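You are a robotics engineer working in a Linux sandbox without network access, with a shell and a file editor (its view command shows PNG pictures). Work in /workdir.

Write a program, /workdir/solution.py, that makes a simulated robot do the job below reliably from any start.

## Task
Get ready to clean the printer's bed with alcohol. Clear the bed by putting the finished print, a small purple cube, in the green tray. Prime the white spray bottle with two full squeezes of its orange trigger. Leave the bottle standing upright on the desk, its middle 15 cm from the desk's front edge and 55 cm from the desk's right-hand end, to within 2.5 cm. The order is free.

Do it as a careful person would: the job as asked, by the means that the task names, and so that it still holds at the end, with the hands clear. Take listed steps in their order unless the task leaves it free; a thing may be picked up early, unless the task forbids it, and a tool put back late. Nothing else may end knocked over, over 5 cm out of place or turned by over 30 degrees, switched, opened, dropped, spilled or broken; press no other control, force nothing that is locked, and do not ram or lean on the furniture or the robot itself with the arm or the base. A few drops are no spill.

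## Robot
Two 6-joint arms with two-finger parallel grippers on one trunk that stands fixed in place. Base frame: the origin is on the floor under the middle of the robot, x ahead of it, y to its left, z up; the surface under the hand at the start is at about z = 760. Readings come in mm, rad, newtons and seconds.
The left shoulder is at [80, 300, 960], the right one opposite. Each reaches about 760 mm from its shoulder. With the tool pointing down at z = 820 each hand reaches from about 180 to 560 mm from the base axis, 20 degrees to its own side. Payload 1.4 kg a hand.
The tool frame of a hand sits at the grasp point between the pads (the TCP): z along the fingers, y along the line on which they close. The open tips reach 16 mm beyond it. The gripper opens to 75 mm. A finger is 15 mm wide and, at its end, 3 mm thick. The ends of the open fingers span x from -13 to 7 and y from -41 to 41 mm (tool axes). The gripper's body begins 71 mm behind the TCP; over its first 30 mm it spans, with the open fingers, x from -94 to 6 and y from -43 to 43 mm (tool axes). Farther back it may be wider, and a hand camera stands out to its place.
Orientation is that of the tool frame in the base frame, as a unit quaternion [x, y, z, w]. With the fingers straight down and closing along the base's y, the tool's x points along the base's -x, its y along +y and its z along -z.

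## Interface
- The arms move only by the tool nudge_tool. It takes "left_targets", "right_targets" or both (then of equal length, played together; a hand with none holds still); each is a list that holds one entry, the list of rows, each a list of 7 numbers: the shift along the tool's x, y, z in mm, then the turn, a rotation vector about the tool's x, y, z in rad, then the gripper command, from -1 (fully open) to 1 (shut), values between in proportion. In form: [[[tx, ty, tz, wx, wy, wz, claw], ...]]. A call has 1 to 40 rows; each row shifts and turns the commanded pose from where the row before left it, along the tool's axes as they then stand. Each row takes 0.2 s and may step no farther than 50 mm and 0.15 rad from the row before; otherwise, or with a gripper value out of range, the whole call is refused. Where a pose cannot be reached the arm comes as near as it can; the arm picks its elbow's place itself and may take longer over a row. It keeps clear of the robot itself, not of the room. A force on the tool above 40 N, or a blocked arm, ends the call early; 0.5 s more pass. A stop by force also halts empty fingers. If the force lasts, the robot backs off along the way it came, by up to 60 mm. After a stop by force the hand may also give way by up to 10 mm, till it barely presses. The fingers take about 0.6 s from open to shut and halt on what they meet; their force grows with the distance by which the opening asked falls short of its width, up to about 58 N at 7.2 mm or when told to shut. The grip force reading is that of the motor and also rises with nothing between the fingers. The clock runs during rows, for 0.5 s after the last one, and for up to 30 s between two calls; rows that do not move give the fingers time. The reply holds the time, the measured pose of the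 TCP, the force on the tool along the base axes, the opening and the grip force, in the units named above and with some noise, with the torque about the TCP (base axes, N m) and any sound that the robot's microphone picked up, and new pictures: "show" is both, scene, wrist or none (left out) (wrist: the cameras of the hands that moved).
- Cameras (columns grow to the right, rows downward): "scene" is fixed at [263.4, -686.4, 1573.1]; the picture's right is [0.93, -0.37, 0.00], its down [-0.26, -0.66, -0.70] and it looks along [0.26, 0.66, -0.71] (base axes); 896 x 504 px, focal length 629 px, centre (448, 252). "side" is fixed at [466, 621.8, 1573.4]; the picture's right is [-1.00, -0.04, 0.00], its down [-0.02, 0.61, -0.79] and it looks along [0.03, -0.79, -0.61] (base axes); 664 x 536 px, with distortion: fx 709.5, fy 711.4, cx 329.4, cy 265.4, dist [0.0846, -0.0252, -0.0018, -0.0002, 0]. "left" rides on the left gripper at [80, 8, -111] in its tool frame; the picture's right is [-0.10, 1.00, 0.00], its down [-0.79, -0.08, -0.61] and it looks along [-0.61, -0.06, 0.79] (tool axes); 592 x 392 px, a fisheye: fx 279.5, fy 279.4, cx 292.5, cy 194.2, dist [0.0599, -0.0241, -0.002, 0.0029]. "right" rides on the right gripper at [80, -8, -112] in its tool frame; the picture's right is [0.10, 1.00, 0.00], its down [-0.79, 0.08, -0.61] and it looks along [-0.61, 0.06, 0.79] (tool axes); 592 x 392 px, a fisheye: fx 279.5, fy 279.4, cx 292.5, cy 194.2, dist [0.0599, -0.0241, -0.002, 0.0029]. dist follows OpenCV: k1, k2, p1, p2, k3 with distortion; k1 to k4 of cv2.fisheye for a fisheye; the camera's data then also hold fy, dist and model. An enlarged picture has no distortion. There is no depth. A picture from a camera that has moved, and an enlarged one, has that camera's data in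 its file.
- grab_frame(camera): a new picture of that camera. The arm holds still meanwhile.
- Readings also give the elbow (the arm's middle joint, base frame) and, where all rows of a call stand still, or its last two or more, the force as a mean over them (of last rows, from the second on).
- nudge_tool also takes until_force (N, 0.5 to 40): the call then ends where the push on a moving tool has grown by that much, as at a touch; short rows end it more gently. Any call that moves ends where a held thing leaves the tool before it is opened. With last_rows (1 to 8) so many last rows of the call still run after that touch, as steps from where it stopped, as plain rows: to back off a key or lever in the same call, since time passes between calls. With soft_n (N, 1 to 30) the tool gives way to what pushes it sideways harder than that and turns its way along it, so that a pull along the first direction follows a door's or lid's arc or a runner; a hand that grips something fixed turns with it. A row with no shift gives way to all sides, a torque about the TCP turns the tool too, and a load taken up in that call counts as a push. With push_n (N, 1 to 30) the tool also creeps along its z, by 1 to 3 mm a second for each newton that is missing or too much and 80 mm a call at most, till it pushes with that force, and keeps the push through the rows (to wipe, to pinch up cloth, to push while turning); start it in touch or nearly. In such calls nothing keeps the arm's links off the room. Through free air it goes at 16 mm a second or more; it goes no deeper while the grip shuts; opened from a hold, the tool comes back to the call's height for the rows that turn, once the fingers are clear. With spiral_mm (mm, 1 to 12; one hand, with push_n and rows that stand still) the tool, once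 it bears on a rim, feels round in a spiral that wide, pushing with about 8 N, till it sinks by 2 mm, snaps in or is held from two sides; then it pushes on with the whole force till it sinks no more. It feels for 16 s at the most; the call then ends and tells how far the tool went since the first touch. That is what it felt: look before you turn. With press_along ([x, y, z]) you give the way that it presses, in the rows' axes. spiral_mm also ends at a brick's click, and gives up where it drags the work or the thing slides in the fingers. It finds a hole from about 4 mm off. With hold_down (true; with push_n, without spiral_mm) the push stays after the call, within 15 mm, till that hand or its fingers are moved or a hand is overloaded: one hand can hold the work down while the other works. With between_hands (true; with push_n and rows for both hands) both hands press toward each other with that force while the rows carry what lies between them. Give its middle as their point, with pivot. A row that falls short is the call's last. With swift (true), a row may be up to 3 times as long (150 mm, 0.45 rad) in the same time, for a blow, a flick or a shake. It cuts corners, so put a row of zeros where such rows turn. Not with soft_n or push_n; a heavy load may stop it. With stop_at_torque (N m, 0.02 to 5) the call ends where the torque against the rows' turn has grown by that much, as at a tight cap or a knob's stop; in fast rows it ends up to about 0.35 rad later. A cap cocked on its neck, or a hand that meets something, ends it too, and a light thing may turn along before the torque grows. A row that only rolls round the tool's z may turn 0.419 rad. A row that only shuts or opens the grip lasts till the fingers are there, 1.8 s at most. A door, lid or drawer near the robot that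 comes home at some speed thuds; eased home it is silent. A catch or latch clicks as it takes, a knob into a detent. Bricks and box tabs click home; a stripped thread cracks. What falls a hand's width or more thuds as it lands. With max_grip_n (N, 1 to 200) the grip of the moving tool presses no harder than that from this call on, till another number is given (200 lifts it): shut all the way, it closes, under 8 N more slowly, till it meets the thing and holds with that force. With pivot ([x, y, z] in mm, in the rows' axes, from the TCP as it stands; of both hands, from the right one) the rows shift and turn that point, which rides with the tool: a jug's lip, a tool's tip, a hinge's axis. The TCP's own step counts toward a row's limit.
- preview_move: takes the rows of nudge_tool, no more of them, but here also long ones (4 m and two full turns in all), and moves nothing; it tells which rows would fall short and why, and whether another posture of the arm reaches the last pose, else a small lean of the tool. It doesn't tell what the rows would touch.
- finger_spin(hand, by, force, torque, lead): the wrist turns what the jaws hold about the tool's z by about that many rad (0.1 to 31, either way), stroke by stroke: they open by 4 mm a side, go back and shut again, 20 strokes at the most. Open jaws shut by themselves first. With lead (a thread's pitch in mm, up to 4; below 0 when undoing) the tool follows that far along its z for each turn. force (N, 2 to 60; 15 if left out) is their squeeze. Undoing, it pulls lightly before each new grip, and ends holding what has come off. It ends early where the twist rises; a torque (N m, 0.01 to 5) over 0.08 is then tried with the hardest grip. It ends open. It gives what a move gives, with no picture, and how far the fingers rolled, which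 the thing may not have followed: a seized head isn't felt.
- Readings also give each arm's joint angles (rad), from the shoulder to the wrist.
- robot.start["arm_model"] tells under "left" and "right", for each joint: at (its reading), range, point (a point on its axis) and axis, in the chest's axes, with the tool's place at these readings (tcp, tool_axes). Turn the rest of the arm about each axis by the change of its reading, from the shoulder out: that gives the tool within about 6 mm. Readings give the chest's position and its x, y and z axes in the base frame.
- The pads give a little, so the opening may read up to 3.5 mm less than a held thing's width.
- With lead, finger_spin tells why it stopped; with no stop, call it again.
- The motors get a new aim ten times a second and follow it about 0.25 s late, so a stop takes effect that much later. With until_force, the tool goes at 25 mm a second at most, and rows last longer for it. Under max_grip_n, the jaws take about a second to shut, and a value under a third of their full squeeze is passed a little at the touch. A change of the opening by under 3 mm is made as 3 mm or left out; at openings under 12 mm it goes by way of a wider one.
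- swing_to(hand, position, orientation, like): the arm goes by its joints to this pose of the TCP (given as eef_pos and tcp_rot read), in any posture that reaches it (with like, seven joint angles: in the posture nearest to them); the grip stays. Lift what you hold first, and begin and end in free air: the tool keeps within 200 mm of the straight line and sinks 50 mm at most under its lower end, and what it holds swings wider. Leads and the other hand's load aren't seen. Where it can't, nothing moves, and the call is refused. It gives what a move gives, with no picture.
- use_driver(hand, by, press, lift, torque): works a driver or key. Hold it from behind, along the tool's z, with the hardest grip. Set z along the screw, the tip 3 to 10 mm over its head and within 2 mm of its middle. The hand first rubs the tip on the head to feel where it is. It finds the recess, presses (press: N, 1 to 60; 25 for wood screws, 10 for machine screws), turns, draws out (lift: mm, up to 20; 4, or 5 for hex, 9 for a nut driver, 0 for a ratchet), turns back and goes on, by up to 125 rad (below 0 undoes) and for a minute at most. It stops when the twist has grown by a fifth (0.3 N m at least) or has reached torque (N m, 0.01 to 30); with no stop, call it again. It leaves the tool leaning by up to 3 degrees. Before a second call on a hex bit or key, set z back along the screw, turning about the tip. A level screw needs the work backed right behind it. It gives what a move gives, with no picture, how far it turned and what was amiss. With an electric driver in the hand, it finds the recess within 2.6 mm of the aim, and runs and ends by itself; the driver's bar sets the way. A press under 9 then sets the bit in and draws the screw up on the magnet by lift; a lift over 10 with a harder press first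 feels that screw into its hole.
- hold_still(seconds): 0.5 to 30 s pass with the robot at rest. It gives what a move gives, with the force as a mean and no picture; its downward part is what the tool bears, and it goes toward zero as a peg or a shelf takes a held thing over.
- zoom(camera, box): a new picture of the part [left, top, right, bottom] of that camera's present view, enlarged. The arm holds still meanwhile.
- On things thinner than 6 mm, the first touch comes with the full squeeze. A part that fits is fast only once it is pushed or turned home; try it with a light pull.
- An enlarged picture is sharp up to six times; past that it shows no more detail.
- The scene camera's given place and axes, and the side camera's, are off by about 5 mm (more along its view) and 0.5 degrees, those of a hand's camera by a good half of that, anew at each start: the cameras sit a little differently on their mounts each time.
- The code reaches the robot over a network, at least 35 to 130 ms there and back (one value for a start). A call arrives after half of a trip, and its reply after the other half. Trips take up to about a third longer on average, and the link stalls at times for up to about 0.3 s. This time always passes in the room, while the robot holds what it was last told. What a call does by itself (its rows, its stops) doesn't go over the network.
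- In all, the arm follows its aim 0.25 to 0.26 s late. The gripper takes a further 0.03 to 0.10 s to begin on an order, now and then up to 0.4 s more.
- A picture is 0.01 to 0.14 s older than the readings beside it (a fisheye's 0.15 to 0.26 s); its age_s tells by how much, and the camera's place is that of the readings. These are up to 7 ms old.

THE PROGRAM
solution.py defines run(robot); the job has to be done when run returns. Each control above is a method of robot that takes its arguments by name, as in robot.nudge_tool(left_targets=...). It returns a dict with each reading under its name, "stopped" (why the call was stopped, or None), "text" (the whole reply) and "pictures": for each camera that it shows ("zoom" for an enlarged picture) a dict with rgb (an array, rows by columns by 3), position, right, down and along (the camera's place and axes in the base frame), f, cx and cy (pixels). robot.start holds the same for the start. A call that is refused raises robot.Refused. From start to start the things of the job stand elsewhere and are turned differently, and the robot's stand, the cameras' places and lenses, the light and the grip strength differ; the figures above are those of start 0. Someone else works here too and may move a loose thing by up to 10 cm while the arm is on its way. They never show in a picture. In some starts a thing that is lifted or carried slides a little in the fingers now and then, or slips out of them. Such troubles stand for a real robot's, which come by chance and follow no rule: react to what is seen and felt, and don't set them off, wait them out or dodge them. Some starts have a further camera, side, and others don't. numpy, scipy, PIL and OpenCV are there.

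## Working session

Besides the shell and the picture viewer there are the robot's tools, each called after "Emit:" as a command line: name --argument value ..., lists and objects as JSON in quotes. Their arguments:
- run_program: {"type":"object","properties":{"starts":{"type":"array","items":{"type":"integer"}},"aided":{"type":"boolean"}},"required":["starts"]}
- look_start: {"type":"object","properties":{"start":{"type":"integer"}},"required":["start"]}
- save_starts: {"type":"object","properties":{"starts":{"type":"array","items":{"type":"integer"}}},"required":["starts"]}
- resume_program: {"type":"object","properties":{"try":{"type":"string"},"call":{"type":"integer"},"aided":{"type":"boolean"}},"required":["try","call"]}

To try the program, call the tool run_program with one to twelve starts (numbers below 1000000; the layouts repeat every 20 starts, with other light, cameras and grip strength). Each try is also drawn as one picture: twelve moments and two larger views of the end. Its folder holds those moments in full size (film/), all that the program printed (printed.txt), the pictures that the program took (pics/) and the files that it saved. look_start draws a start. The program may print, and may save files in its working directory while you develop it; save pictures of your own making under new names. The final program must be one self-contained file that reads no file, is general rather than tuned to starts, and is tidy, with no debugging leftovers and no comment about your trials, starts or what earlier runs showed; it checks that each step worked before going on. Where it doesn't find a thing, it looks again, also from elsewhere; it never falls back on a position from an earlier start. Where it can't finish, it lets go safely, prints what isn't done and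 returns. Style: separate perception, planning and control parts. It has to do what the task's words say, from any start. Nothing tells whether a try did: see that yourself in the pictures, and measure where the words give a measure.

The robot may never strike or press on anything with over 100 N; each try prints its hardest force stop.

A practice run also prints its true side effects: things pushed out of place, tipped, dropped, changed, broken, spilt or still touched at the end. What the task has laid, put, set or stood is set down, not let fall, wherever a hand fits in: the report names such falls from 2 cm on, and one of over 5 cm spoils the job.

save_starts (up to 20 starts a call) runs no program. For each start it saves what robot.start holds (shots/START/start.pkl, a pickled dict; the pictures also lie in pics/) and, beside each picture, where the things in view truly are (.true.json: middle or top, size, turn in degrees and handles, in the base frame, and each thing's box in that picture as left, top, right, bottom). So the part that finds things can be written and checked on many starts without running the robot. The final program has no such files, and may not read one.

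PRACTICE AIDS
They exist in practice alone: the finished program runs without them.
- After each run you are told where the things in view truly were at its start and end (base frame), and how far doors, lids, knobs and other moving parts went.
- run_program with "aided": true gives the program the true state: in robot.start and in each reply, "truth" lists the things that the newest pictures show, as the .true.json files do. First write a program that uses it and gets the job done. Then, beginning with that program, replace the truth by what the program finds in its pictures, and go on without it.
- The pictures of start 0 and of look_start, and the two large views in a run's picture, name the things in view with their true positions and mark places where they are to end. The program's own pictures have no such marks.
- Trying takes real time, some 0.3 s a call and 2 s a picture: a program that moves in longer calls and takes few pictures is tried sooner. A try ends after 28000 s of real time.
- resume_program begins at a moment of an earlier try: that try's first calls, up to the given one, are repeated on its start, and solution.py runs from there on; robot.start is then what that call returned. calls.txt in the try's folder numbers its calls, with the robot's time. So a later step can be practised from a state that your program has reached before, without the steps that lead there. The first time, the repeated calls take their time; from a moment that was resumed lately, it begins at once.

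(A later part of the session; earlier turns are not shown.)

```bash
cd /workdir && cat src/b_percep.py
```

```text
# =============================================================================
# Perception: find the things in pictures by fitting their outlines
# =============================================================================

# How far a hand, and a fixed camera, commonly lie turned and shifted from their readings.
HAND_DOUBT, FIXED_DOUBT = np.repeat([4.5 * DEG, 5.0], 3), np.repeat([0.5 * DEG, 7.0], 3)
# The share of that doubt which no picture takes away, and by how many doubts a picture may surprise.
LASTING_DOUBT, MOST_DOUBTS = np.repeat([0.22, 0.7], 3), 4.5


class Belief(NamedTuple):
    """The six offsets of a camera's carrier, in units of their first doubt, and their likely changes as columns."""
    offsets: np.ndarray = np.zeros(6)
    spread: np.ndarray = np.eye(6)

    def updated(self, step, covariance):
        """After a step, and with the covariance left over, both in units of the spread."""
        left = np.sqrt(1 - LASTING_DOUBT ** 2)[:, None] * self.spread
        return Belief(self.offsets + self.spread @ step, sqrtm(left @ covariance @ left.T + np.diag(LASTING_DOUBT ** 2)))


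class Carrier(NamedTuple):
    """What a camera rides on: its pose as read, its true pose for given offsets and, for a hand, its opening."""
    reading: Pose
    true_pose: Callable
    opening: float | None = None


def fixed_carrier(picture):
    def true_pose(offsets):
        twist, shift = np.split(offsets * FIXED_DOUBT, 2)
        return Pose(picture["position"] + shift, turn(twist))

    return Carrier(true_pose(np.zeros(6)), true_pose)


class View:
    """A picture with its camera model. Fitting things to it also corrects the belief about its carrier."""

    def __init__(self, picture, carrier=None, belief=Belief(), mount=np.zeros(3)):
        self.rgb = picture["rgb"].astype(np.float32)
        self.size = np.array(self.rgb.shape[1::-1])
        self.focal = np.array([picture["f"], picture.get("fy", picture["f"])], float)
        self.centre = np.array([picture["cx"], picture["cy"]], float) - 0.5
        self.fisheye = picture.get("model") == "fisheye"
        self.dist = np.array(picture.get("dist", np.zeros(5)), float)
        self.maps = colour_maps(self.rgb)
        self.carrier = carrier or fixed_carrier(picture)
        reading = self.carrier.reading
        axes = Rotation.from_matrix(np.c_[picture["right"], picture["down"], picture["along"]]).as_matrix()
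        self.camera = Pose(reading.to_own(np.array(picture["position"])) + mount, reading.axes.T @ axes)
        self.believe(belief)

    def believe(self, belief):
        self.belief, self.pose = belief, self.carrier.true_pose(belief.offsets)
        self.eye = self.pose.to_world(self.camera.place)[0]

    def height_doubt(self, points):
        """How far off in height points may be that were placed by this view."""
        own = self.pose.to_own(points)
        moved = [self.carrier.true_pose(self.belief.offsets + change).to_world(own) for change in self.belief.spread.T]
        return np.linalg.norm((moved - points)[..., 2], axis=0)

    def project(self, points, pose=None):
        seen = self.camera.to_own((pose or self.pose).to_own(points))
        if self.fisheye:
            across = np.hypot(seen[..., :1], seen[..., 1:2]) + 1e-9
            angle = np.minimum(np.arctan2(across, seen[..., 2:]), 1.6)
            flat = seen[..., :2] / across * angle * self._stretch(angle ** 2)
        else:
            flat = np.clip(seen[..., :2] / np.maximum(seen[..., 2:], 1e-3), -9, 9)
            flat = flat * self._stretch(np.minimum((flat ** 2).sum(-1, keepdims=True), 1.5))
        return flat * self.focal + self.centre

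    def _stretch(self, square):
        terms = self.dist if self.fisheye else self.dist[[0, 1, 4]]
        return np.polyval(np.r_[terms[::-1], 1], square)

    def rays(self, pixels):
        flat = (np.asarray(pixels, float) - self.centre) / self.focal
        bent = np.linalg.norm(flat, axis=-1, keepdims=True) + 1e-9
        straight = bent
        for _ in range(10):
            straight = bent / self._stretch(straight ** 2)
        angle = straight if self.fisheye else np.arctan(straight)
        seen = np.concatenate([flat / bent * np.sin(angle), np.cos(angle)], -1)
        return seen @ (self.pose.axes @ self.camera.axes).T

    def on_level(self, pixels, height):
        """Where the pixels' rays meet a level plane."""
        rays = self.rays(pixels)
        return self.eye + rays * (height - self.eye[2]) / np.minimum(rays[..., 2:], -1e-3)

    def in_frame(self, pixels, border=2):
        inside = ((pixels >= border) & (pixels < self.size - 1 - border)).all(-1)
        if self.fisheye:
            inside &= np.linalg.norm((pixels - self.centre) / self.focal, axis=-1) < 1.08
        return inside

    def shows(self, points):
        """Whether the points lie in the picture and not behind the camera's own hand."""
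        shown = self.in_frame(self.project(points))
        if self.carrier.opening is not None:
            rays = unit(points - self.eye) @ self.pose.axes
            for part in hand_parts(self.carrier.opening):
                shown &= np.isinf(part.entry(self.camera.place, rays, pad=2.5))
        return shown

    def scale(self, point):
        """Pixels per mm at that point."""
        ray = unit(point - self.eye)
        first = unit(np.cross(ray, [0.36, 0.48, 0.8]))
        steps = self.project(point + np.array([first, np.cross(ray, first)])) - self.project(point)
        return float(np.linalg.norm(steps, axis=1).mean())

    def colour_at(self, pixels, colours):
        cols, rows = np.moveaxis(np.clip(np.rint(pixels), 0, self.size - 1).astype(int), -1, 0)
        return self.maps[colours, rows, cols]

    def rgb_at(self, pixels):
        spots = pixels.reshape(len(pixels), -1, 2).astype(np.float32)
        values = cv2.remap(self.rgb, spots, None, cv2.INTER_LINEAR, borderMode=cv2.BORDER_REPLICATE)
        return values.reshape(*pixels.shape[:-1], 3)


def likeness(rgb):
    """How much each colour shows, from log ratios so that the light's strength drops out.

    A step of about one is a plain edge of that colour.
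    """
    r, g, b = np.moveaxis(np.log(rgb + 10), -1, 0)
    return np.stack([
        np.clip(np.minimum(r - g, 0.6 * (b - g)), 0.02, 0.3) / 0.2,
        np.clip(g - np.maximum(r, b), -0.05, 0.3) / 0.25,
        np.clip(np.minimum(r - b, 4 * (r - g) + 0.2), 0.2, 1.8) / 0.5,
        np.minimum(np.minimum(r, g), b) / 0.4,
        (r + g) / 0.4,
        -np.maximum(r, g) / 0.5,
    ])


def colour_maps(rgb):
    return likeness(cv2.GaussianBlur(rgb, (0, 0), 0.8))


def visible_outline(view, thing):
    points, normals, colours, weights = thing.shape.outline(thing.to_own(view.eye))
    shown = view.shows(thing.to_world(points))
    return points[shown], normals[shown], colours[shown], weights[shown], weights.sum()


def contrast(view, thing, places, gap):
    """For each place, how well the thing's outline there parts its colours from the surround."""
    points, normals, colours, weights = thing.shape.outline(thing.to_own(view.eye))
    sides = np.stack([points - gap * normals, points + gap * normals]) @ thing.axes.T
    pixels = view.project(np.asarray(places)[:, None, None] + sides)
    values = view.colour_at(pixels, colours)
    steps = np.clip(values[:, 0] - values[:, 1], -0.5, 1) * view.in_frame(pixels).all(1)
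    return steps @ weights / weights.sum()


def trace_edges(view, points, normals, colours, reach):
    """Search across the outline for its edge. Gives pixels, pixel normals and edge strengths."""
    pixels = view.project(points)
    along = unit(view.project(points + 0.3 * unit(np.cross(normals, points - view.eye))) - pixels)
    across = along[:, ::-1] * [1, -1]
    across *= np.sign(((view.project(points + 0.3 * normals) - pixels) * across).sum(1))[:, None]
    step = max(0.5, reach / 24)
    offsets = step * np.arange(-np.ceil(reach / step) - 6, np.ceil(reach / step) + 7)
    lanes = pixels[:, None, None] + offsets[:, None, None] * across[:, None, None]
    lanes = lanes + np.array([-1.2, 0, 1.2])[:, None] * along[:, None, None]
    rgb = view.rgb_at(lanes).mean(2)
    rows = np.arange(len(points))
    fall = -ndimage.gaussian_filter1d(likeness(rgb)[colours, rows], 2.2, axis=1, order=1, mode="nearest") * 5.5
    fall *= view.in_frame(lanes[:, :, 1], 1)
    best = 6 + np.argmax((fall * (1 - 0.5 * (offsets / reach) ** 2))[:, 6:-6], axis=1)
    near = best[:, None] + np.arange(-4, 5)
    change = np.gradient(rgb, axis=1)[rows[:, None], near]
    pull = np.maximum((change * change.sum(1, keepdims=True)).sum(-1), 0) ** 2 + 1e-9
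    found = (offsets[near] * pull).sum(1) / pull.sum(1)
    return pixels + found[:, None] * across, across, fall[rows, best]


def edge_weights(strength):
    return np.clip(strength / 0.3 - 0.3, 0, 1)


def solve_robustly(residuals, start, prior, doubt, weights, width):
    """Gauss-Newton with Cauchy weights on the residuals and a Gaussian prior on the values.

    Gives the values and, in units of their doubts, their covariance.
    """
    values = start.copy()
    for _ in range(6):
        now = residuals(values)
        slopes = np.array([(residuals(values + 1e-3 * d * e) - now) / 1e-3
                           for d, e in zip(doubt, np.eye(len(values)))]).T
        trust = weights / (1 + (now / width) ** 2) / (2 * width) ** 2
        normal = slopes.T @ (trust[:, None] * slopes) + np.eye(len(values))
        values -= doubt * np.linalg.solve(normal, slopes.T @ (trust * now) + (values - prior) / doubt)
    return values, np.linalg.inv(normal)


def fit(view, things, reach):
    """Fit the things, and the view's belief, to the edges within reach (mm) of their outlines."""
    belief = view.belief
    values, prior, doubt = np.zeros(6), np.zeros(6), np.ones(6)
    for thing in things:
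        square = isinstance(thing.shape, Edges)
        values = np.r_[values, thing.place, thing.yaw]
        prior = np.r_[prior, thing.place[:2], thing.level, 0 if square else thing.yaw]
        doubt = np.r_[doubt, 60, 60, 0.3, (0.7 if square else 15) * DEG]

    def posed(trial):
        return [replace(t, place=v[:3], yaw=v[3]) for t, v in zip(things, trial[6:].reshape(-1, 4))]

    def residuals(trial):
        world = np.vstack([t.to_world(own) for t, own in zip(posed(trial), samples)])
        pose = view.carrier.true_pose(belief.offsets + belief.spread @ trial[:6])
        return ((view.project(world, pose) - targets) * across).sum(1)

    for share in (1, 0.7, 0.45, 0.25, 0.12, 0.06):
        samples, traced, totals = [], [], []
        for thing in posed(values):
            points, normals, colours, weights, total = visible_outline(view, thing)
            if len(points) < 8:
                return [replace(t, match=0.0) for t in things]
            world = thing.to_world(points)
            scale = view.scale(world.mean(0))
            pixels = max(3.0, reach * share * scale)
            found, normal, strength = trace_edges(view, world, normals @ thing.axes.T, colours, pixels)
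            samples.append(points)
            totals.append(max(weights.sum(), 0.4 * total))
            traced.append((found, normal, weights * edge_weights(strength),
                           np.full(len(points), max(0.6, pixels / 5, 0.35 * scale))))
        targets, across, weights, widths = (np.concatenate(column) for column in zip(*traced))
        values, covariance = solve_robustly(residuals, values, prior, doubt, weights, widths)
        view.believe(belief.updated(values[:6], covariance[:6, :6]))
    hits = np.split(weights * (np.abs(residuals(values)) < 2 * widths), np.cumsum([len(s) for s in samples])[:-1])
    return [replace(t, match=float(hit.sum() / total)) for t, hit, total in zip(posed(values), hits, totals)]


def best_guess(view, guesses, gap):
    """Of (thing, places) pairs, the thing at the place where it stands out most, and how much."""
    best = (None, -1.0)
    for thing, places in guesses:
        scores = contrast(view, thing, places, gap)
        if scores.max() > best[1]:
            best = (replace(thing, place=places[scores.argmax()]), float(scores.max()))
    return best


def best_fit(view, things, reach, least):
    """Fit each guess by itself and keep the best that is good enough, with its belief."""
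    before, best = view.belief, (least, None, view.belief)
    for thing in things:
        view.believe(before)
        fitted, = fit(view, [thing], reach)
        surprise = np.linalg.norm(np.linalg.solve(before.spread, view.belief.offsets - before.offsets))
        if fitted.match > best[0] and surprise < MOST_DOUBTS:
            best = (fitted.match, fitted, view.belief)
    view.believe(best[2])
    return best[1]


def spots_on_ray(view, pixel, height, ranges):
    """Those spots along a pixel's ray that may lie at that height, within the arms' reach."""
    spots = view.eye + ranges[:, None] * view.rays(pixel)
    near = np.abs(spots[:, 2] - height) < 10 + 3 * view.height_doubt(spots)
    return spots[near & (spots[:, 0] > 250) & (spots[:, 0] < 900) & (np.abs(spots[:, 1]) < 600)]


def colour_peaks(view, colour, count):
    """Pixels in the middle of patches that stand out in that colour, at any size."""
    peaks, image = [], view.maps[colour]
    for size in 1, 2, 4, 8:
        small = cv2.resize(image, None, fx=1 / size, fy=1 / size, interpolation=cv2.INTER_AREA)
        blobs = cv2.GaussianBlur(small, (0, 0), 2.5) - cv2.GaussianBlur(small, (0, 0), 7)
        rows, cols = np.nonzero((blobs == ndimage.maximum_filter(blobs, 7)) & (blobs > 0.12))
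        peaks += [(blobs[r, c], (np.array([c, r]) + 0.5) * size - 0.5, size) for r, c in zip(rows, cols)]
    return [peak[1:] for peak in sorted(peaks, key=lambda peak: -peak[0])[:count]]


def find_mount(view):
    """How far a hand's camera sits from its given place, in the tool's frame, by its fingers' edges."""
    eye, points, normals = view.camera.place, [], []
    for side in (-1, 1):
        for outward, edge in zip((-side, side), FINGER_EDGES):
            corners = (np.array(edge) + [0, view.carrier.opening / 2, 0]) * [1, side, 1]
            for start, end in zip(corners, corners[1:]):
                normal = unit(np.cross(end - start, start - eye))
                points += list(np.linspace(start, end, 7))
                normals += [view.pose.axes @ normal * np.sign(normal[1]) * outward] * 7

    def residuals(trial):
        return ((view.project(view.pose.to_world(points - trial)) - targets) * across).sum(1)

    mount = np.zeros(3)
    for reach in 16, 10, 5, 3:
        targets, across, strength = trace_edges(view, view.pose.to_world(points - mount), np.array(normals), DARK, reach)
        weights = edge_weights(strength)
        mount, _ = solve_robustly(residuals, mount, np.zeros(3), np.full(3, 4.0), weights, reach / 5)
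    hits = (weights * (np.abs(residuals(mount)) < 1.2)).reshape(4, -1).mean(1)
    return mount if hits.min() > 0.4 else None


def find_bottle(view):
    """The upright bottle, searched from its orange collar."""
    trunk, seeds = Shape(BOTTLE_TRUNK, 5.0), []
    for pixel, size in colour_peaks(view, ORANGE, 80):
        spots = spots_on_ray(view, pixel, DESK_Z + COLLAR_Z, 90 * 1.04 ** np.arange(80))
        spots = np.array([s for s in spots if 4 < 2 * COLLAR_RADIUS * view.scale(s) / size < 24])
        if len(spots):
            feet = (spots[:, None] - grid([0], [0], COLLAR_Z + np.array([-4, 2, 8]))).reshape(-1, 3)
            facing = np.arctan2(*(feet[0] - view.eye)[1::-1])
            guesses = [(Thing(trunk, feet[len(feet) // 2], facing + yaw), feet) for yaw in (0, np.pi / 2)]
            seeds.append(best_guess(view, guesses, 5.0))
    guesses = []
    for seed, _ in sorted(seeds, key=lambda seed: -seed[1])[:3]:
        ray = seed.place + COLLAR_Z * UP - view.eye
        moves = grid((-0.08, -0.04, 0, 0.04, 0.08), (-4, 0, 4), (-4, 0, 4))
        feet = seed.place + moves @ np.array([ray, unit(np.cross(ray, UP)), UP])
        turned = [(Thing(replace(BOTTLE, spacing=4.0), seed.place, yaw), feet) for yaw in np.arange(0, 360, 20) * DEG]
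        guesses.append(replace(best_guess(view, turned, 3.0)[0], shape=BOTTLE))
    return best_fit(view, guesses, 8.0, 0.5)


def find_cube(view):
    """The purple cube, on the bed or down on the desk."""
    _, _, stats, middles = cv2.connectedComponentsWithStats((view.maps[PURPLE] > 0.95).astype(np.uint8))
    guesses = []
    for index in 1 + np.argsort(-stats[1:, cv2.CC_STAT_AREA])[:15]:
        area, (wide, high) = stats[index, cv2.CC_STAT_AREA], stats[index, 2:4]
        if area < 20 or area < 0.25 * wide * high:
            continue
        ray = view.rays(middles[index])
        ranges = 100 * view.scale(view.eye + 100 * ray) * 1.2 * CUBE_SIZE / np.sqrt(area) * 1.05 ** np.arange(-10, 6)
        for level in BED_Z, DESK_Z:
            spots = spots_on_ray(view, middles[index], level + CUBE_SIZE / 2, ranges)
            if len(spots):
                moves = grid((-3, 0, 3), (-3, 0, 3)) @ np.array([unit(np.cross(ray, UP)), UP])
                feet = (spots[:, None] + moves).reshape(-1, 3) - CUBE_SIZE / 2 * UP
                turned = [(Thing(CUBE, feet[len(feet) // 2], yaw, level), feet) for yaw in np.arange(0, 90, 15) * DEG]
                guesses.append(best_guess(view, turned, 2.5))
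    guesses = [thing for thing, score in sorted(guesses, key=lambda guess: -guess[1])[:3] if score > 0.4]
    return best_fit(view, guesses, 4.0, 0.55)


def find_tray(view):
    rows, cols = np.nonzero(view.maps[GREEN, ::3, ::3] > 0.7)
    spots = view.on_level(3.0 * np.c_[cols, rows], DESK_Z + TRAY_RIM / 2)
    spots = spots[(spots[:, 0] > 200) & (spots[:, 0] < 900) & (np.abs(spots[:, 1]) < 700)]
    if len(spots) < 40:
        return None
    middle = np.r_[np.median(spots[:, :2], axis=0), DESK_Z]
    steps = np.arange(-84, 85, 12)
    rough = [(Thing(TRAY, middle, yaw), middle + grid(steps, steps, [0])) for yaw in np.arange(0, 180, 8) * DEG]
    guess, _ = best_guess(view, rough, 9.0)
    return best_fit(view, [guess, replace(guess, yaw=guess.yaw + np.pi / 2)], 22.0, 0.5)


def map_tray(view, tray):
    """Distance to the nearest part in the tray, on a 1 mm grid in the tray's frame."""
    own = grid(*(np.arange(-half, half + 1) for half in TRAY_HALF), [TRAY_FLOOR])
    shape = (2 * TRAY_HALF + 1).astype(int)
    rgb = view.rgb_at(view.project(tray.to_world(own)).reshape(*shape, 2))
    rgb = cv2.GaussianBlur(rgb, (0, 0), 1.0)
    eye = tray.to_own(view.eye)
    at_rim = own + (eye - own) * (TRAY_RIM - TRAY_FLOOR) / (eye[2] - TRAY_FLOOR)

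    def inside(points, margin):
        return (np.abs(points[:, :2]) < TRAY_HALF - margin).all(1).reshape(shape)

    foreign = (likeness(rgb)[GREEN] < 0.5) & inside(own, TRAY_WALL + 2)
    rough = np.hypot(*np.gradient(np.log(rgb[..., 1] + 10))) > 0.06
    rough &= inside(own, TRAY_WALL + 6) & inside(at_rim, TRAY_WALL + 6)
    taken = ndimage.binary_opening(foreign | rough, np.ones((2, 2)))
    taken |= ndimage.binary_fill_holes(ndimage.binary_closing(taken, iterations=4))
    return ndimage.distance_transform_edt(~taken)


def shows_cube_in(view, tray):
    """Whether the tray holds a purple patch of about the size of the cube's top."""
    xs, ys = (np.arange(TRAY_WALL - half, half - TRAY_WALL) for half in TRAY_HALF)
    spots = tray.to_world(grid(xs, ys, [TRAY_FLOOR + CUBE_SIZE]))
    purple = (view.colour_at(view.project(spots), PURPLE) > 0.95) & view.shows(spots)
    return ndimage.binary_opening(purple.reshape(len(xs), len(ys)), np.ones((5, 5))).sum() > 0.3 * CUBE_SIZE ** 2


def strongest_line(steps, slopes):
    """The line (row at the middle column, slope) along which a map's steps add up most."""
    columns = np.arange(steps.shape[1]) - steps.shape[1] // 2
    rows = np.arange(steps.shape[0])[:, None, None] + np.rint(slopes[:, None] * columns).astype(int)
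    sums = steps[np.clip(rows, 0, len(steps) - 1), np.arange(steps.shape[1])].sum(-1)
    row, slope = np.unravel_index(sums.argmax(), sums.shape)
    return row, slopes[slope]


def find_desk(view):
    """The desk's front right corner: its light top ends at its front face, and that above the darker floor."""
    xs, ys = np.arange(180, 800, 2.0), np.arange(-850, 150, 2.0)
    spots, size = grid(xs, ys, [DESK_Z]), (len(xs), len(ys))

    def steps(points, axis):
        rgb, shown = view.rgb_at(view.project(points).reshape(*size, 2)), view.shows(points).reshape(size)
        r, g, b = np.moveaxis(np.log(cv2.GaussianBlur(rgb, (0, 0), 0.7) + 10), -1, 0)
        wood = shown & (r - g > 0.08) & (r - b > 0.25)
        rise = np.roll(r + g, -2, axis) - np.roll(r + g, 2, axis)
        return np.clip(rise, -0.1, 0.3) * np.roll(wood, -2, axis) * np.roll(shown, 3, axis)

    slopes = np.arange(-0.24, 0.241, 0.004)
    row, slope = strongest_line(steps(spots, 0) + steps(spots - DESK_THICKNESS * UP, 0), slopes)
    front = xs[row] + slope * (ys - ys[len(ys) // 2])
    on_desk = (xs[:, None] > front) & (xs[:, None] < front + 300) & (ys < -200)
    column, lean = strongest_line((steps(spots, 1) * on_desk).T, slopes)
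    right = ys[column] + lean * (front[column] - xs[len(xs) // 2])
    return Thing(DESK, np.array([np.interp(right, ys, front), right, DESK_Z]), -slope)


def find_bed(view, cube):
    """The printer's bed, from the foremost strip of its width that has the colour round the cube."""
    steps = np.arange(-240, 241, 2.0)
    square, offsets = (len(steps), len(steps)), grid(steps, steps, [0])
    spots = cube.place * [1, 1, 0] + BED_Z * UP + offsets
    rgb = cv2.GaussianBlur(view.rgb_at(view.project(spots).reshape(*square, 2)), (0, 0), 0.7)
    shade = np.log(rgb + 10).reshape(-1, 3)
    behind_cube = CUBE.parts[0].entry(cube.to_own(view.eye), unit(spots - view.eye) @ cube.axes, pad=4)
    shown = view.shows(spots) & np.isinf(behind_cube)
    usual = np.median(shade[shown & (np.linalg.norm(offsets, axis=1) < 35)], axis=0)
    odd = shown & ((shade - usual).max(1) > 0.45)
    depth = 40
    seen, amiss = (ndimage.uniform_filter(mask.reshape(square).astype(float), (depth // 2, int(BED_HALF[1]) - 2)).ravel()
                   for mask in (shown, odd))
    possible = (seen > 0.4) & (offsets[:, 0] < depth / 2) & (np.abs(offsets[:, 1]) < BED_HALF[1])
    cost = np.where(possible, amiss / (seen + 1e-9) + 3e-4 * offsets[:, 0], np.inf)
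    return Thing(BED, spots[cost.argmin()] + [BED_HALF[0] - depth / 2 - BED_LIP, 0, 0], 0.0, BED_Z)


def seek(view, finder):
    """Run the finder. Where the hand is much in doubt, it may have to begin from other likely offsets."""
    before, thing = view.belief, finder(view)
    belief = view.belief
    for angle in np.arange(6) * 60 * DEG if np.linalg.norm(before.spread[:2]) > 0.8 else ():
        if thing and thing.match > 0.8:
            break
        view.believe(before._replace(offsets=before.offsets + 1.7 * before.spread[:, :2] @ (np.sin(angle), np.cos(angle))))
        other = finder(view)
        if other and other.match > max(0.7, thing.match if thing else 0):
            thing, belief = other, view.belief
    view.believe(belief)
    return thing


def track(view, thing, finder):
    """The thing near its last known place; where it fits badly there, the finder may do better."""
    before = view.belief
    near = best_fit(view, [thing], 3 * thing.shape.spacing + 2, 0.5) if thing else None
    if near and near.match > 0.75:
        return near
    fitted = view.belief
    view.believe(before)
    anew = finder(view)
    if anew and (not near or anew.match > near.match + 0.03):
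        return anew
    view.believe(fitted)
    return near


def refit(view, thing):
    """The thing close to its last place, seen from a hand that has moved little since."""
    return best_fit(view, [thing], 6.0, 0.5)


def survey(view, last_bottle):
    """The tray, the desk's corner and, if it shows, the bottle, fitted together, under their names."""
    tray = seek(view, find_tray)
    if not tray:
        return None
    tray, _ = fit(view, [tray, find_desk(view)], 12.0)
    bottle = track(view, last_bottle, find_bottle)
    tray, desk, *bottles = fit(view, [tray, find_desk(view), *filter(None, [bottle])], 5.0)
    if tray.match < 0.75 or desk.match < 0.45:
        return None
    return {"tray": tray, "desk": desk} | {"bottle": bottle for bottle in bottles if bottle.match > 0.6}
```

```bash
cd /workdir && cat src/c_plan.py
```

```text
# =============================================================================
# Planning: reach, clearance, paths, vantage points and grasps
# =============================================================================

def tool_pose(point, at, yaw, pitch):
    """The poses that put a point of the tool at a place, pointing along yaw and dipping by pitch."""
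    angles = np.stack(np.broadcast_arrays(yaw, pitch - np.pi / 2), -1)
    axes = Rotation.from_euler("ZY", angles).as_matrix() * [-1, 1, -1]
    return Pose(at - axes @ point, axes)


def between(start, end, shares):
    swing = turn_vector(start.axes.T @ end.axes)
    shares = np.asarray(shares, float)[:, None]
    return Pose(start.place + shares * (end.place - start.place),
                start.axes @ Rotation.from_rotvec(shares * swing).as_matrix())


def distance(start, end):
    """How far apart two poses are: the shift, or the turn's sweep at the wrist if that is more."""
    return max(np.linalg.norm(end.place - start.place), 200 * np.linalg.norm(turn_vector(start.axes.T @ end.axes)))


def change(before, after):
    """How far apart two measurements of a thing are: the shift, or the sweep of its turn."""
    period, radius = {CUBE: (np.pi / 2, 14), TRAY: (np.pi, 130)}.get(before.shape, (2 * np.pi, 100))
    return max(np.linalg.norm(after.place - before.place), radius * abs(wrap(after.yaw - before.yaw, period)))


def hops(*points):
    """Poses a short step apart along straight lines through these."""
    for start, end in zip(points, points[1:]):
        count = 1 + int(np.linalg.norm(end.place - start.place) / 22)
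        yield from map(Pose, *between(start, end, np.arange(1, count + 1) / count))


class Reach:
    """An arm's geometry, from the robot's own model of its joints."""

    def __init__(self, model, chest):
        self.base, shoulder, _, elbow, bend, swivel, roll = np.array(model["point"]) + chest
        tool = Pose(np.array(model["tcp"]) + chest, np.array(model["tool_axes"]).T)
        wrist = roll + tool.axes[:, 2] * ((swivel - roll) @ tool.axes[:, 2])
        self.wrist = tool.to_own(wrist)
        self.shoulder = np.array([np.linalg.norm((shoulder - self.base)[:2]), (shoulder - self.base)[2]])
        self.links = np.linalg.norm(np.diff([shoulder, elbow, bend, wrist], axis=0), axis=1)
        joints = [0, 1, 3, 4, 5, 6]
        self.limits = np.array(model["range"])[joints] + (self.angles(tool) - np.array(model["at"])[joints])[:, None]

    def _solve(self, pose):
        upper, fore, hand = self.links
        wrist = pose.to_world(self.wrist)[..., 0, :] - self.base
        out = unit(wrist * [1, 1, 0])
        side, along = np.cross(UP, out), pose.axes[..., 2]
        aslant = (along * side).sum(-1)
        pointing = unit(along - aslant[..., None] * side)
        span = wrist - hand * pointing - self.shoulder[0] * out - self.shoulder[1] * UP
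        length = np.linalg.norm(span, axis=-1)

        def dip(vector):
            return np.arctan2(-vector[..., 2], (vector * out).sum(-1))

        def corner(a, b, opposite):
            return np.arccos(np.clip((a ** 2 + b ** 2 - opposite ** 2) / (2 * a * b), -1, 1))

        shoulder, elbow = dip(span) - corner(upper, length, fore), np.pi - corner(upper, fore, length)
        hinge = (np.cross(side, pointing)[..., None] * pose.axes).sum(-2)
        angles = [np.arctan2(out[..., 1], out[..., 0]), shoulder, elbow, wrap(dip(pointing) - shoulder - elbow),
                  np.arcsin(aslant), np.arctan2(-hinge[..., 1], hinge[..., 0])]
        return np.stack(angles, -1), upper + fore - length

    def angles(self, pose):
        """The six joints' angles for these poses, counted from the arm's plane and the level."""
        return self._solve(pose)[0]

    def pose(self, angles):
        heading, dips = turn(angles[0] * UP), np.cumsum(angles[1:4])
        out, height = self.shoulder + [self.links @ np.cos(dips), -self.links @ np.sin(dips)]
        axes = heading @ turn([0, dips[-1] - np.pi / 2, 0]) * [-1, 1, -1] @ turn([-angles[4], 0, 0]) @ turn(angles[5] * UP)
        return Pose(self.base + heading @ [out, 0, height] - axes @ self.wrist, axes)

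    def margin(self, pose, offsets):
        """How far within reach the poses are, in mm, truly and as the joints read with these offsets.

        A joint's room counts by its sweep at the hand.
        """
        angles, spare = self._solve(pose)
        read = angles - offsets
        room = np.minimum(np.minimum(angles, read) - self.limits[:, 0], self.limits[:, 1] - np.maximum(angles, read))
        read_spare = self.links[:2].sum() * read[..., 2] * np.abs(read[..., 2]) / 8
        return np.minimum(np.minimum(spare, read_spare), 150 * room.min(-1))

    def modes(self, pose):
        """As columns, the joints' steps that turn the tool about each axis, and shift it along each."""
        steps = 1e-4 * np.eye(6)
        moved = Pose(pose.place + steps[:, 3:], Rotation.from_rotvec(steps[:, :3]).as_matrix() @ pose.axes)
        return (self.angles(moved) - self.angles(pose)).T / 1e-4

    def levers(self, angles):
        """How fast the TCP rises with each joint, in m per rad."""
        return np.array([self.pose(angles + 1e-3 * step).place[2] for step in np.eye(6)]) - self.pose(angles).place[2]

    def bearing(self, point):
        return float(np.arctan2(*(point - self.base)[1::-1]))


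def box_distance(points, low, high):
    beyond = np.maximum(np.array(low) - points, points - np.array(high))
    return np.linalg.norm(np.maximum(beyond, 0), axis=-1) + np.minimum(beyond.max(-1), 0)


@dataclass
class World:
    """What is known of the workplace so far."""
    desk: Thing | None = None
    bed: Thing | None = None
    tray: Thing | None = None
    tray_room: np.ndarray | None = None
    bottle: Thing | None = None
    cube: Thing | None = None

    def note(self, **things):
        """Take in new measurements. The tray looks the same turned half round, but its map does not."""
        for name, thing in things.items():
            if name == "tray" and self.tray:
                thing = replace(thing, yaw=self.tray.yaw + wrap(thing.yaw - self.tray.yaw, np.pi))
            setattr(self, name, thing)

    @property
    def goal(self):
        return self.desk.to_world([GOAL_FROM_FRONT, GOAL_FROM_RIGHT, 0])

    def way_to_goal(self, bottle):
        return (self.goal - bottle.to_world(BOTTLE_MIDDLE)) * [1, 1, 0]

    def tray_distance(self, points):
        """Distance to the tray's walls and to what lies in it."""
        own = self.tray.to_own(points)
        outside = box_distance(own[..., :2], -TRAY_HALF, TRAY_HALF)
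        walls = np.maximum(np.abs(outside + TRAY_WALL / 2) - TRAY_WALL / 2, own[..., 2] - TRAY_RIM)
        room = np.maximum(outside, 0)
        if self.tray_room is not None:
            cells = np.rint(np.clip(own[..., :2], -TRAY_HALF, TRAY_HALF) + TRAY_HALF).astype(int)
            room = np.hypot(room, self.tray_room[cells[..., 0], cells[..., 1]])
        return np.minimum(walls, np.maximum(room, own[..., 2] - TRAY_PARTS_TOP))

    def distance(self, points):
        """Distance from points to the nearest known obstacle."""
        found = [points[..., 2] - DESK_Z]
        if self.desk:
            found = [box_distance(self.desk.to_own(points), (0, 0, -DESK_Z), (900, 1900, 0))]
        for thing, boxes in (self.bed, PRINTER_BOXES), (self.bottle, BOTTLE_BOXES):
            if thing:
                found += [box_distance(thing.to_own(points), *box) for box in boxes]
        if self.tray:
            found.append(self.tray_distance(points))
        return np.min(found, axis=0)

    def clearance(self, pose, opening, floor=None):
        """The hand's distance from all obstacles at these poses; its fingers may come down to a floor."""
        fingers, rest = hand_spheres(opening)
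        fingers = np.vstack([fingers, [*CUBE_IN_TOOL, 0.7 * CUBE_SIZE]])
        middles = pose.to_world(fingers[:, :3])
        if floor is not None:
            middles[..., 2] = np.maximum(middles[..., 2], floor + fingers[:, 3] + AMPLE_CLEARANCE)
        middles = np.concatenate([middles, pose.to_world(rest[:, :3])], -2)
        return (self.distance(middles) - np.r_[fingers[:, 3], rest[:, 3]]).min(-1)


PRINTER_BOXES = (((-122, -118, -55), (120, 118, 0)), ((-45, -150, -150), (300, 160, -35)), ((60, -260, 0), (300, 220, 500)),
                 ((0, -260, 170), (300, 220, 500)))
BOTTLE_BOXES = (((-45, -27, 0), (39, 27, 110)), ((-40, -17, 0), (59, 17, BOTTLE_HEIGHT)))
AMPLE_CLEARANCE, AMPLE_MARGIN = 18.0, 22.0
CUBE_IN_TOOL, CUBE_HOVER, RELEASE_OPENING = np.array([3.0, 0.0, 9.5]), 48.0, 32.0


def shortfall(values, ample):
    """A cost that is nil for ample values, one at half of that, and steep below."""
    return (2 * np.maximum(ample - values, 0) / ample) ** 3


def plan_path(world, arm, end):
    """Way points from the arm's pose to the end: straight, or by the best single detour."""
    start = arm.pose

    def cost(points):
        total = 0.0
        for a, b in zip([start] + points, points):
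            poses = between(a, b, np.linspace(0, 1, 3 + int(distance(a, b) / 15)))
            risk = shortfall(world.clearance(poses, arm.opening), 35.0) + shortfall(arm.margin(poses), 10.0)
            total += distance(a, b) * (1 + 5 * risk.mean())
        return total

    paths = [[end]]
    if cost([end]) > 1.05 * distance(start, end):
        stops = between(start, end, (0, 0.5, 1))
        paths += [[Pose(place + shift, axes), end] for place in stops.place for axes in stops.axes
                  for shift in grid((0, -70, -140), [0], (-60, 0, 60, 130))]
    return min(paths, key=cost)


def rest_pose(world, arm):
    """High over the desk's front edge, where the right hand sees the corner, the tray and the goal."""
    if arm.side == "left":
        return tool_pose(np.zeros(3), np.array([330.0, 270.0, 1060.0]), 0.0, 50 * DEG)
    camera = world.desk.place + [-150, 320, 340] if world.desk else arm.reach.base + [170, 110, 181]
    return tool_pose(CAMERA_IN_TOOL, camera, 0.0, 72 * DEG)


def search_spots(arm):
    """Places to look at, spread over the arm's side of the desk."""
    spots = np.array([(560, 150), (720, 200), (680, 0), (450, 80), (450, 330), (620, 400)])
    return np.c_[spots * [1, np.sign(arm.reach.base[1])], np.full(len(spots), DESK_Z + 60)]


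def best_view(thing):
    """The point to look at, and the range and slope from which the thing is measured best."""
    if thing.shape is TRAY:
        return thing.place, 400, 65 * DEG
    if thing.shape is CUBE:
        return (thing.place - [55, 0, 0], 240, 40 * DEG) if thing.level == BED_Z else (thing.place, 260, 55 * DEG)
    return thing.place + 130 * UP, 330, 25 * DEG


def plan_vantage(world, arm, target, span, slope):
    """A pose whose camera sees the target beside the fingertips, from about that range and slope."""
    ranges, slopes, swerves = grid(span * np.array([0.8, 1, 1.25, 1.6]), np.arange(10, 80, 5) * DEG, (0, -0.3, 0.3)).T
    yaws = arm.reach.bearing(target) + swerves
    rays = np.c_[np.cos(slopes) * np.cos(yaws), np.cos(slopes) * np.sin(yaws), -np.sin(slopes)]
    poses = tool_pose(CAMERA_IN_TOOL, target - ranges[:, None] * rays, yaws, slopes + CAMERA_TILT - 17 * DEG)
    cost = (3 * np.abs(np.log(ranges / span)) + 3 * np.abs(slopes - slope) + 2 * np.abs(swerves)
            + shortfall(arm.margin(poses), AMPLE_MARGIN) + shortfall(world.clearance(poses, arm.opening), 60.0))
    return Pose(poses.place[cost.argmin()], poses.axes[cost.argmin()])


class Grasp(NamedTuple):
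    """A point of the tool, the point of a thing that it is to meet, and the tool's yaw and pitch."""
    in_tool: np.ndarray
    in_thing: np.ndarray
    yaw: float
    pitch: float

    def pose(self, thing):
        return tool_pose(self.in_tool, thing.to_world(self.in_thing), self.yaw, self.pitch)


def hovering(pose, height=CUBE_HOVER):
    """The pose raised by that much, and drawn back the more the flatter the fingers point."""
    return pose.moved(height * (UP - 0.5 * pose.axes[..., 2] * [1, 1, 0]))


def descent_cost(world, arm, poses, opening, floor):
    """The cost of coming down to these poses from a hover."""
    stages = [hovering(poses, height) for height in np.linspace(0, CUBE_HOVER, 4)]
    clearance = np.min([world.clearance(stage, opening, floor) for stage in stages], axis=0)
    margin = np.minimum(arm.margin(stages[0]), arm.margin(stages[-1]))
    return shortfall(clearance, AMPLE_CLEARANCE) + shortfall(margin, AMPLE_MARGIN)


def plan_cube_grasp(world, arm, cube):
    """A grasp across two faces of the cube, as steep as the reach allows."""
    middle = CUBE_SIZE / 2 * UP
    swerves, pitches = grid(np.arange(-60, 61, 4) * DEG, np.arange(10, 91, 2.5) * DEG).T
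    yaws = arm.reach.bearing(cube.place) + swerves
    poses = tool_pose(CUBE_IN_TOOL, cube.to_world(middle), yaws, pitches)
    cost = (descent_cost(world, arm, poses, FULL_OPENING, cube.level) + 1.5 * np.abs(pitches - 75 * DEG)
            + (wrap(yaws - cube.yaw, np.pi / 2) / (25 * DEG)) ** 2 + 0.3 * np.abs(swerves))
    if cost.min() > 12:
        raise Setback("no grasp reaches the cube")
    return Grasp(CUBE_IN_TOOL, middle, yaws[cost.argmin()], pitches[cost.argmin()])


def plan_cube_drop(world, arm, held):
    """Where and how to set the cube down on the tray's free floor, tilted as little as can be."""
    spots = grid(*(np.arange(22 - half, half - 21, 6) for half in TRAY_HALF), [TRAY_FLOOR + CUBE_SIZE / 2])
    room = world.tray_distance(world.tray.to_world(spots))
    spots, room = spots[room > 0.4 * room.max()], room[room > 0.4 * room.max()]
    best = (np.inf, None)
    for swerve, pitch in grid(np.arange(-45, 46, 15) * DEG, np.arange(40, 91, 7) * DEG):
        yaw = arm.reach.bearing(world.tray.place) + swerve
        poses = tool_pose(CUBE_IN_TOOL, world.tray.to_world(spots), yaw, pitch)
        cost = (descent_cost(world, arm, poses, RELEASE_OPENING, DESK_Z + TRAY_FLOOR) - room / 30
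                + ((pitch - held.pitch) / (30 * DEG)) ** 2 + 0.3 * abs(swerve))
        if cost.min() < best[0]:
            best = (cost.min(), Grasp(CUBE_IN_TOOL, spots[cost.argmin()], yaw, pitch))
    return best[1]


# The fingers' slanted edge meets the bottle's axis: under the collar to carry, on it to squeeze.
NECK_IN_TOOL = np.array([-15.5, 0.0, 3.0])
CARRY_POINT, CARRY_OPENING = np.array([0.0, 0.0, 160.0]), 49.0
SQUEEZE_POINT = np.array([(TRIGGER_FRONT - COLLAR_RADIUS) / 2, 0.0, 168.0])
BOTTLE_STAND_OFFS = (85.0, 48.0, 22.0)


def backed_off(pose, length):
    """The pose drawn back level, against the way that the fingers point."""
    return pose.moved(-length * unit(pose.axes[..., 2] * [1, 1, 0]))


def stand_offs(arm, pose):
    """How far short of the grasp the hand halts to look; the farthest halt only where it can be reached."""
    return BOTTLE_STAND_OFFS[int(arm.margin(backed_off(pose, BOTTLE_STAND_OFFS[0])) < 8):]


def plan_neck_grasp(world, arm, point, places):
    """A grasp from the side, closing along the nozzle, that serves with the bottle at each of these places."""
    sides, swerves, pitches = grid((-90 * DEG, 90 * DEG), np.arange(-12, 13, 4) * DEG, np.arange(0, 31, 2) * DEG).T
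    yaws = world.bottle.yaw + sides + swerves
    cost = 2 * np.abs(pitches - 4 * DEG) + 4 * np.abs(swerves)
    for place in places:
        poses = tool_pose(NECK_IN_TOOL, replace(world.bottle, place=place).to_world(point), yaws, pitches)
        for stage in poses, backed_off(poses, BOTTLE_STAND_OFFS[1]):
            cost += shortfall(arm.margin(stage), 12.0)
            cost += shortfall(replace(world, bottle=None).clearance(stage, FULL_OPENING), AMPLE_CLEARANCE)
    if cost.min() > 20:
        raise Setback("no grasp reaches the bottle")
    return Grasp(NECK_IN_TOOL, point, yaws[cost.argmin()], pitches[cost.argmin()])


def carry_height(world, end):
    """How high to lift the bottle on its way: just off the desk, or over the tray."""
    feet = np.linspace(world.bottle.place, end, 20) + 10 * UP
    over_tray = world.tray and replace(world, tray_room=None).tray_distance(feet).min() < 50
    return 22.0 + (TRAY_PARTS_TOP if over_tray else 0.0)
```

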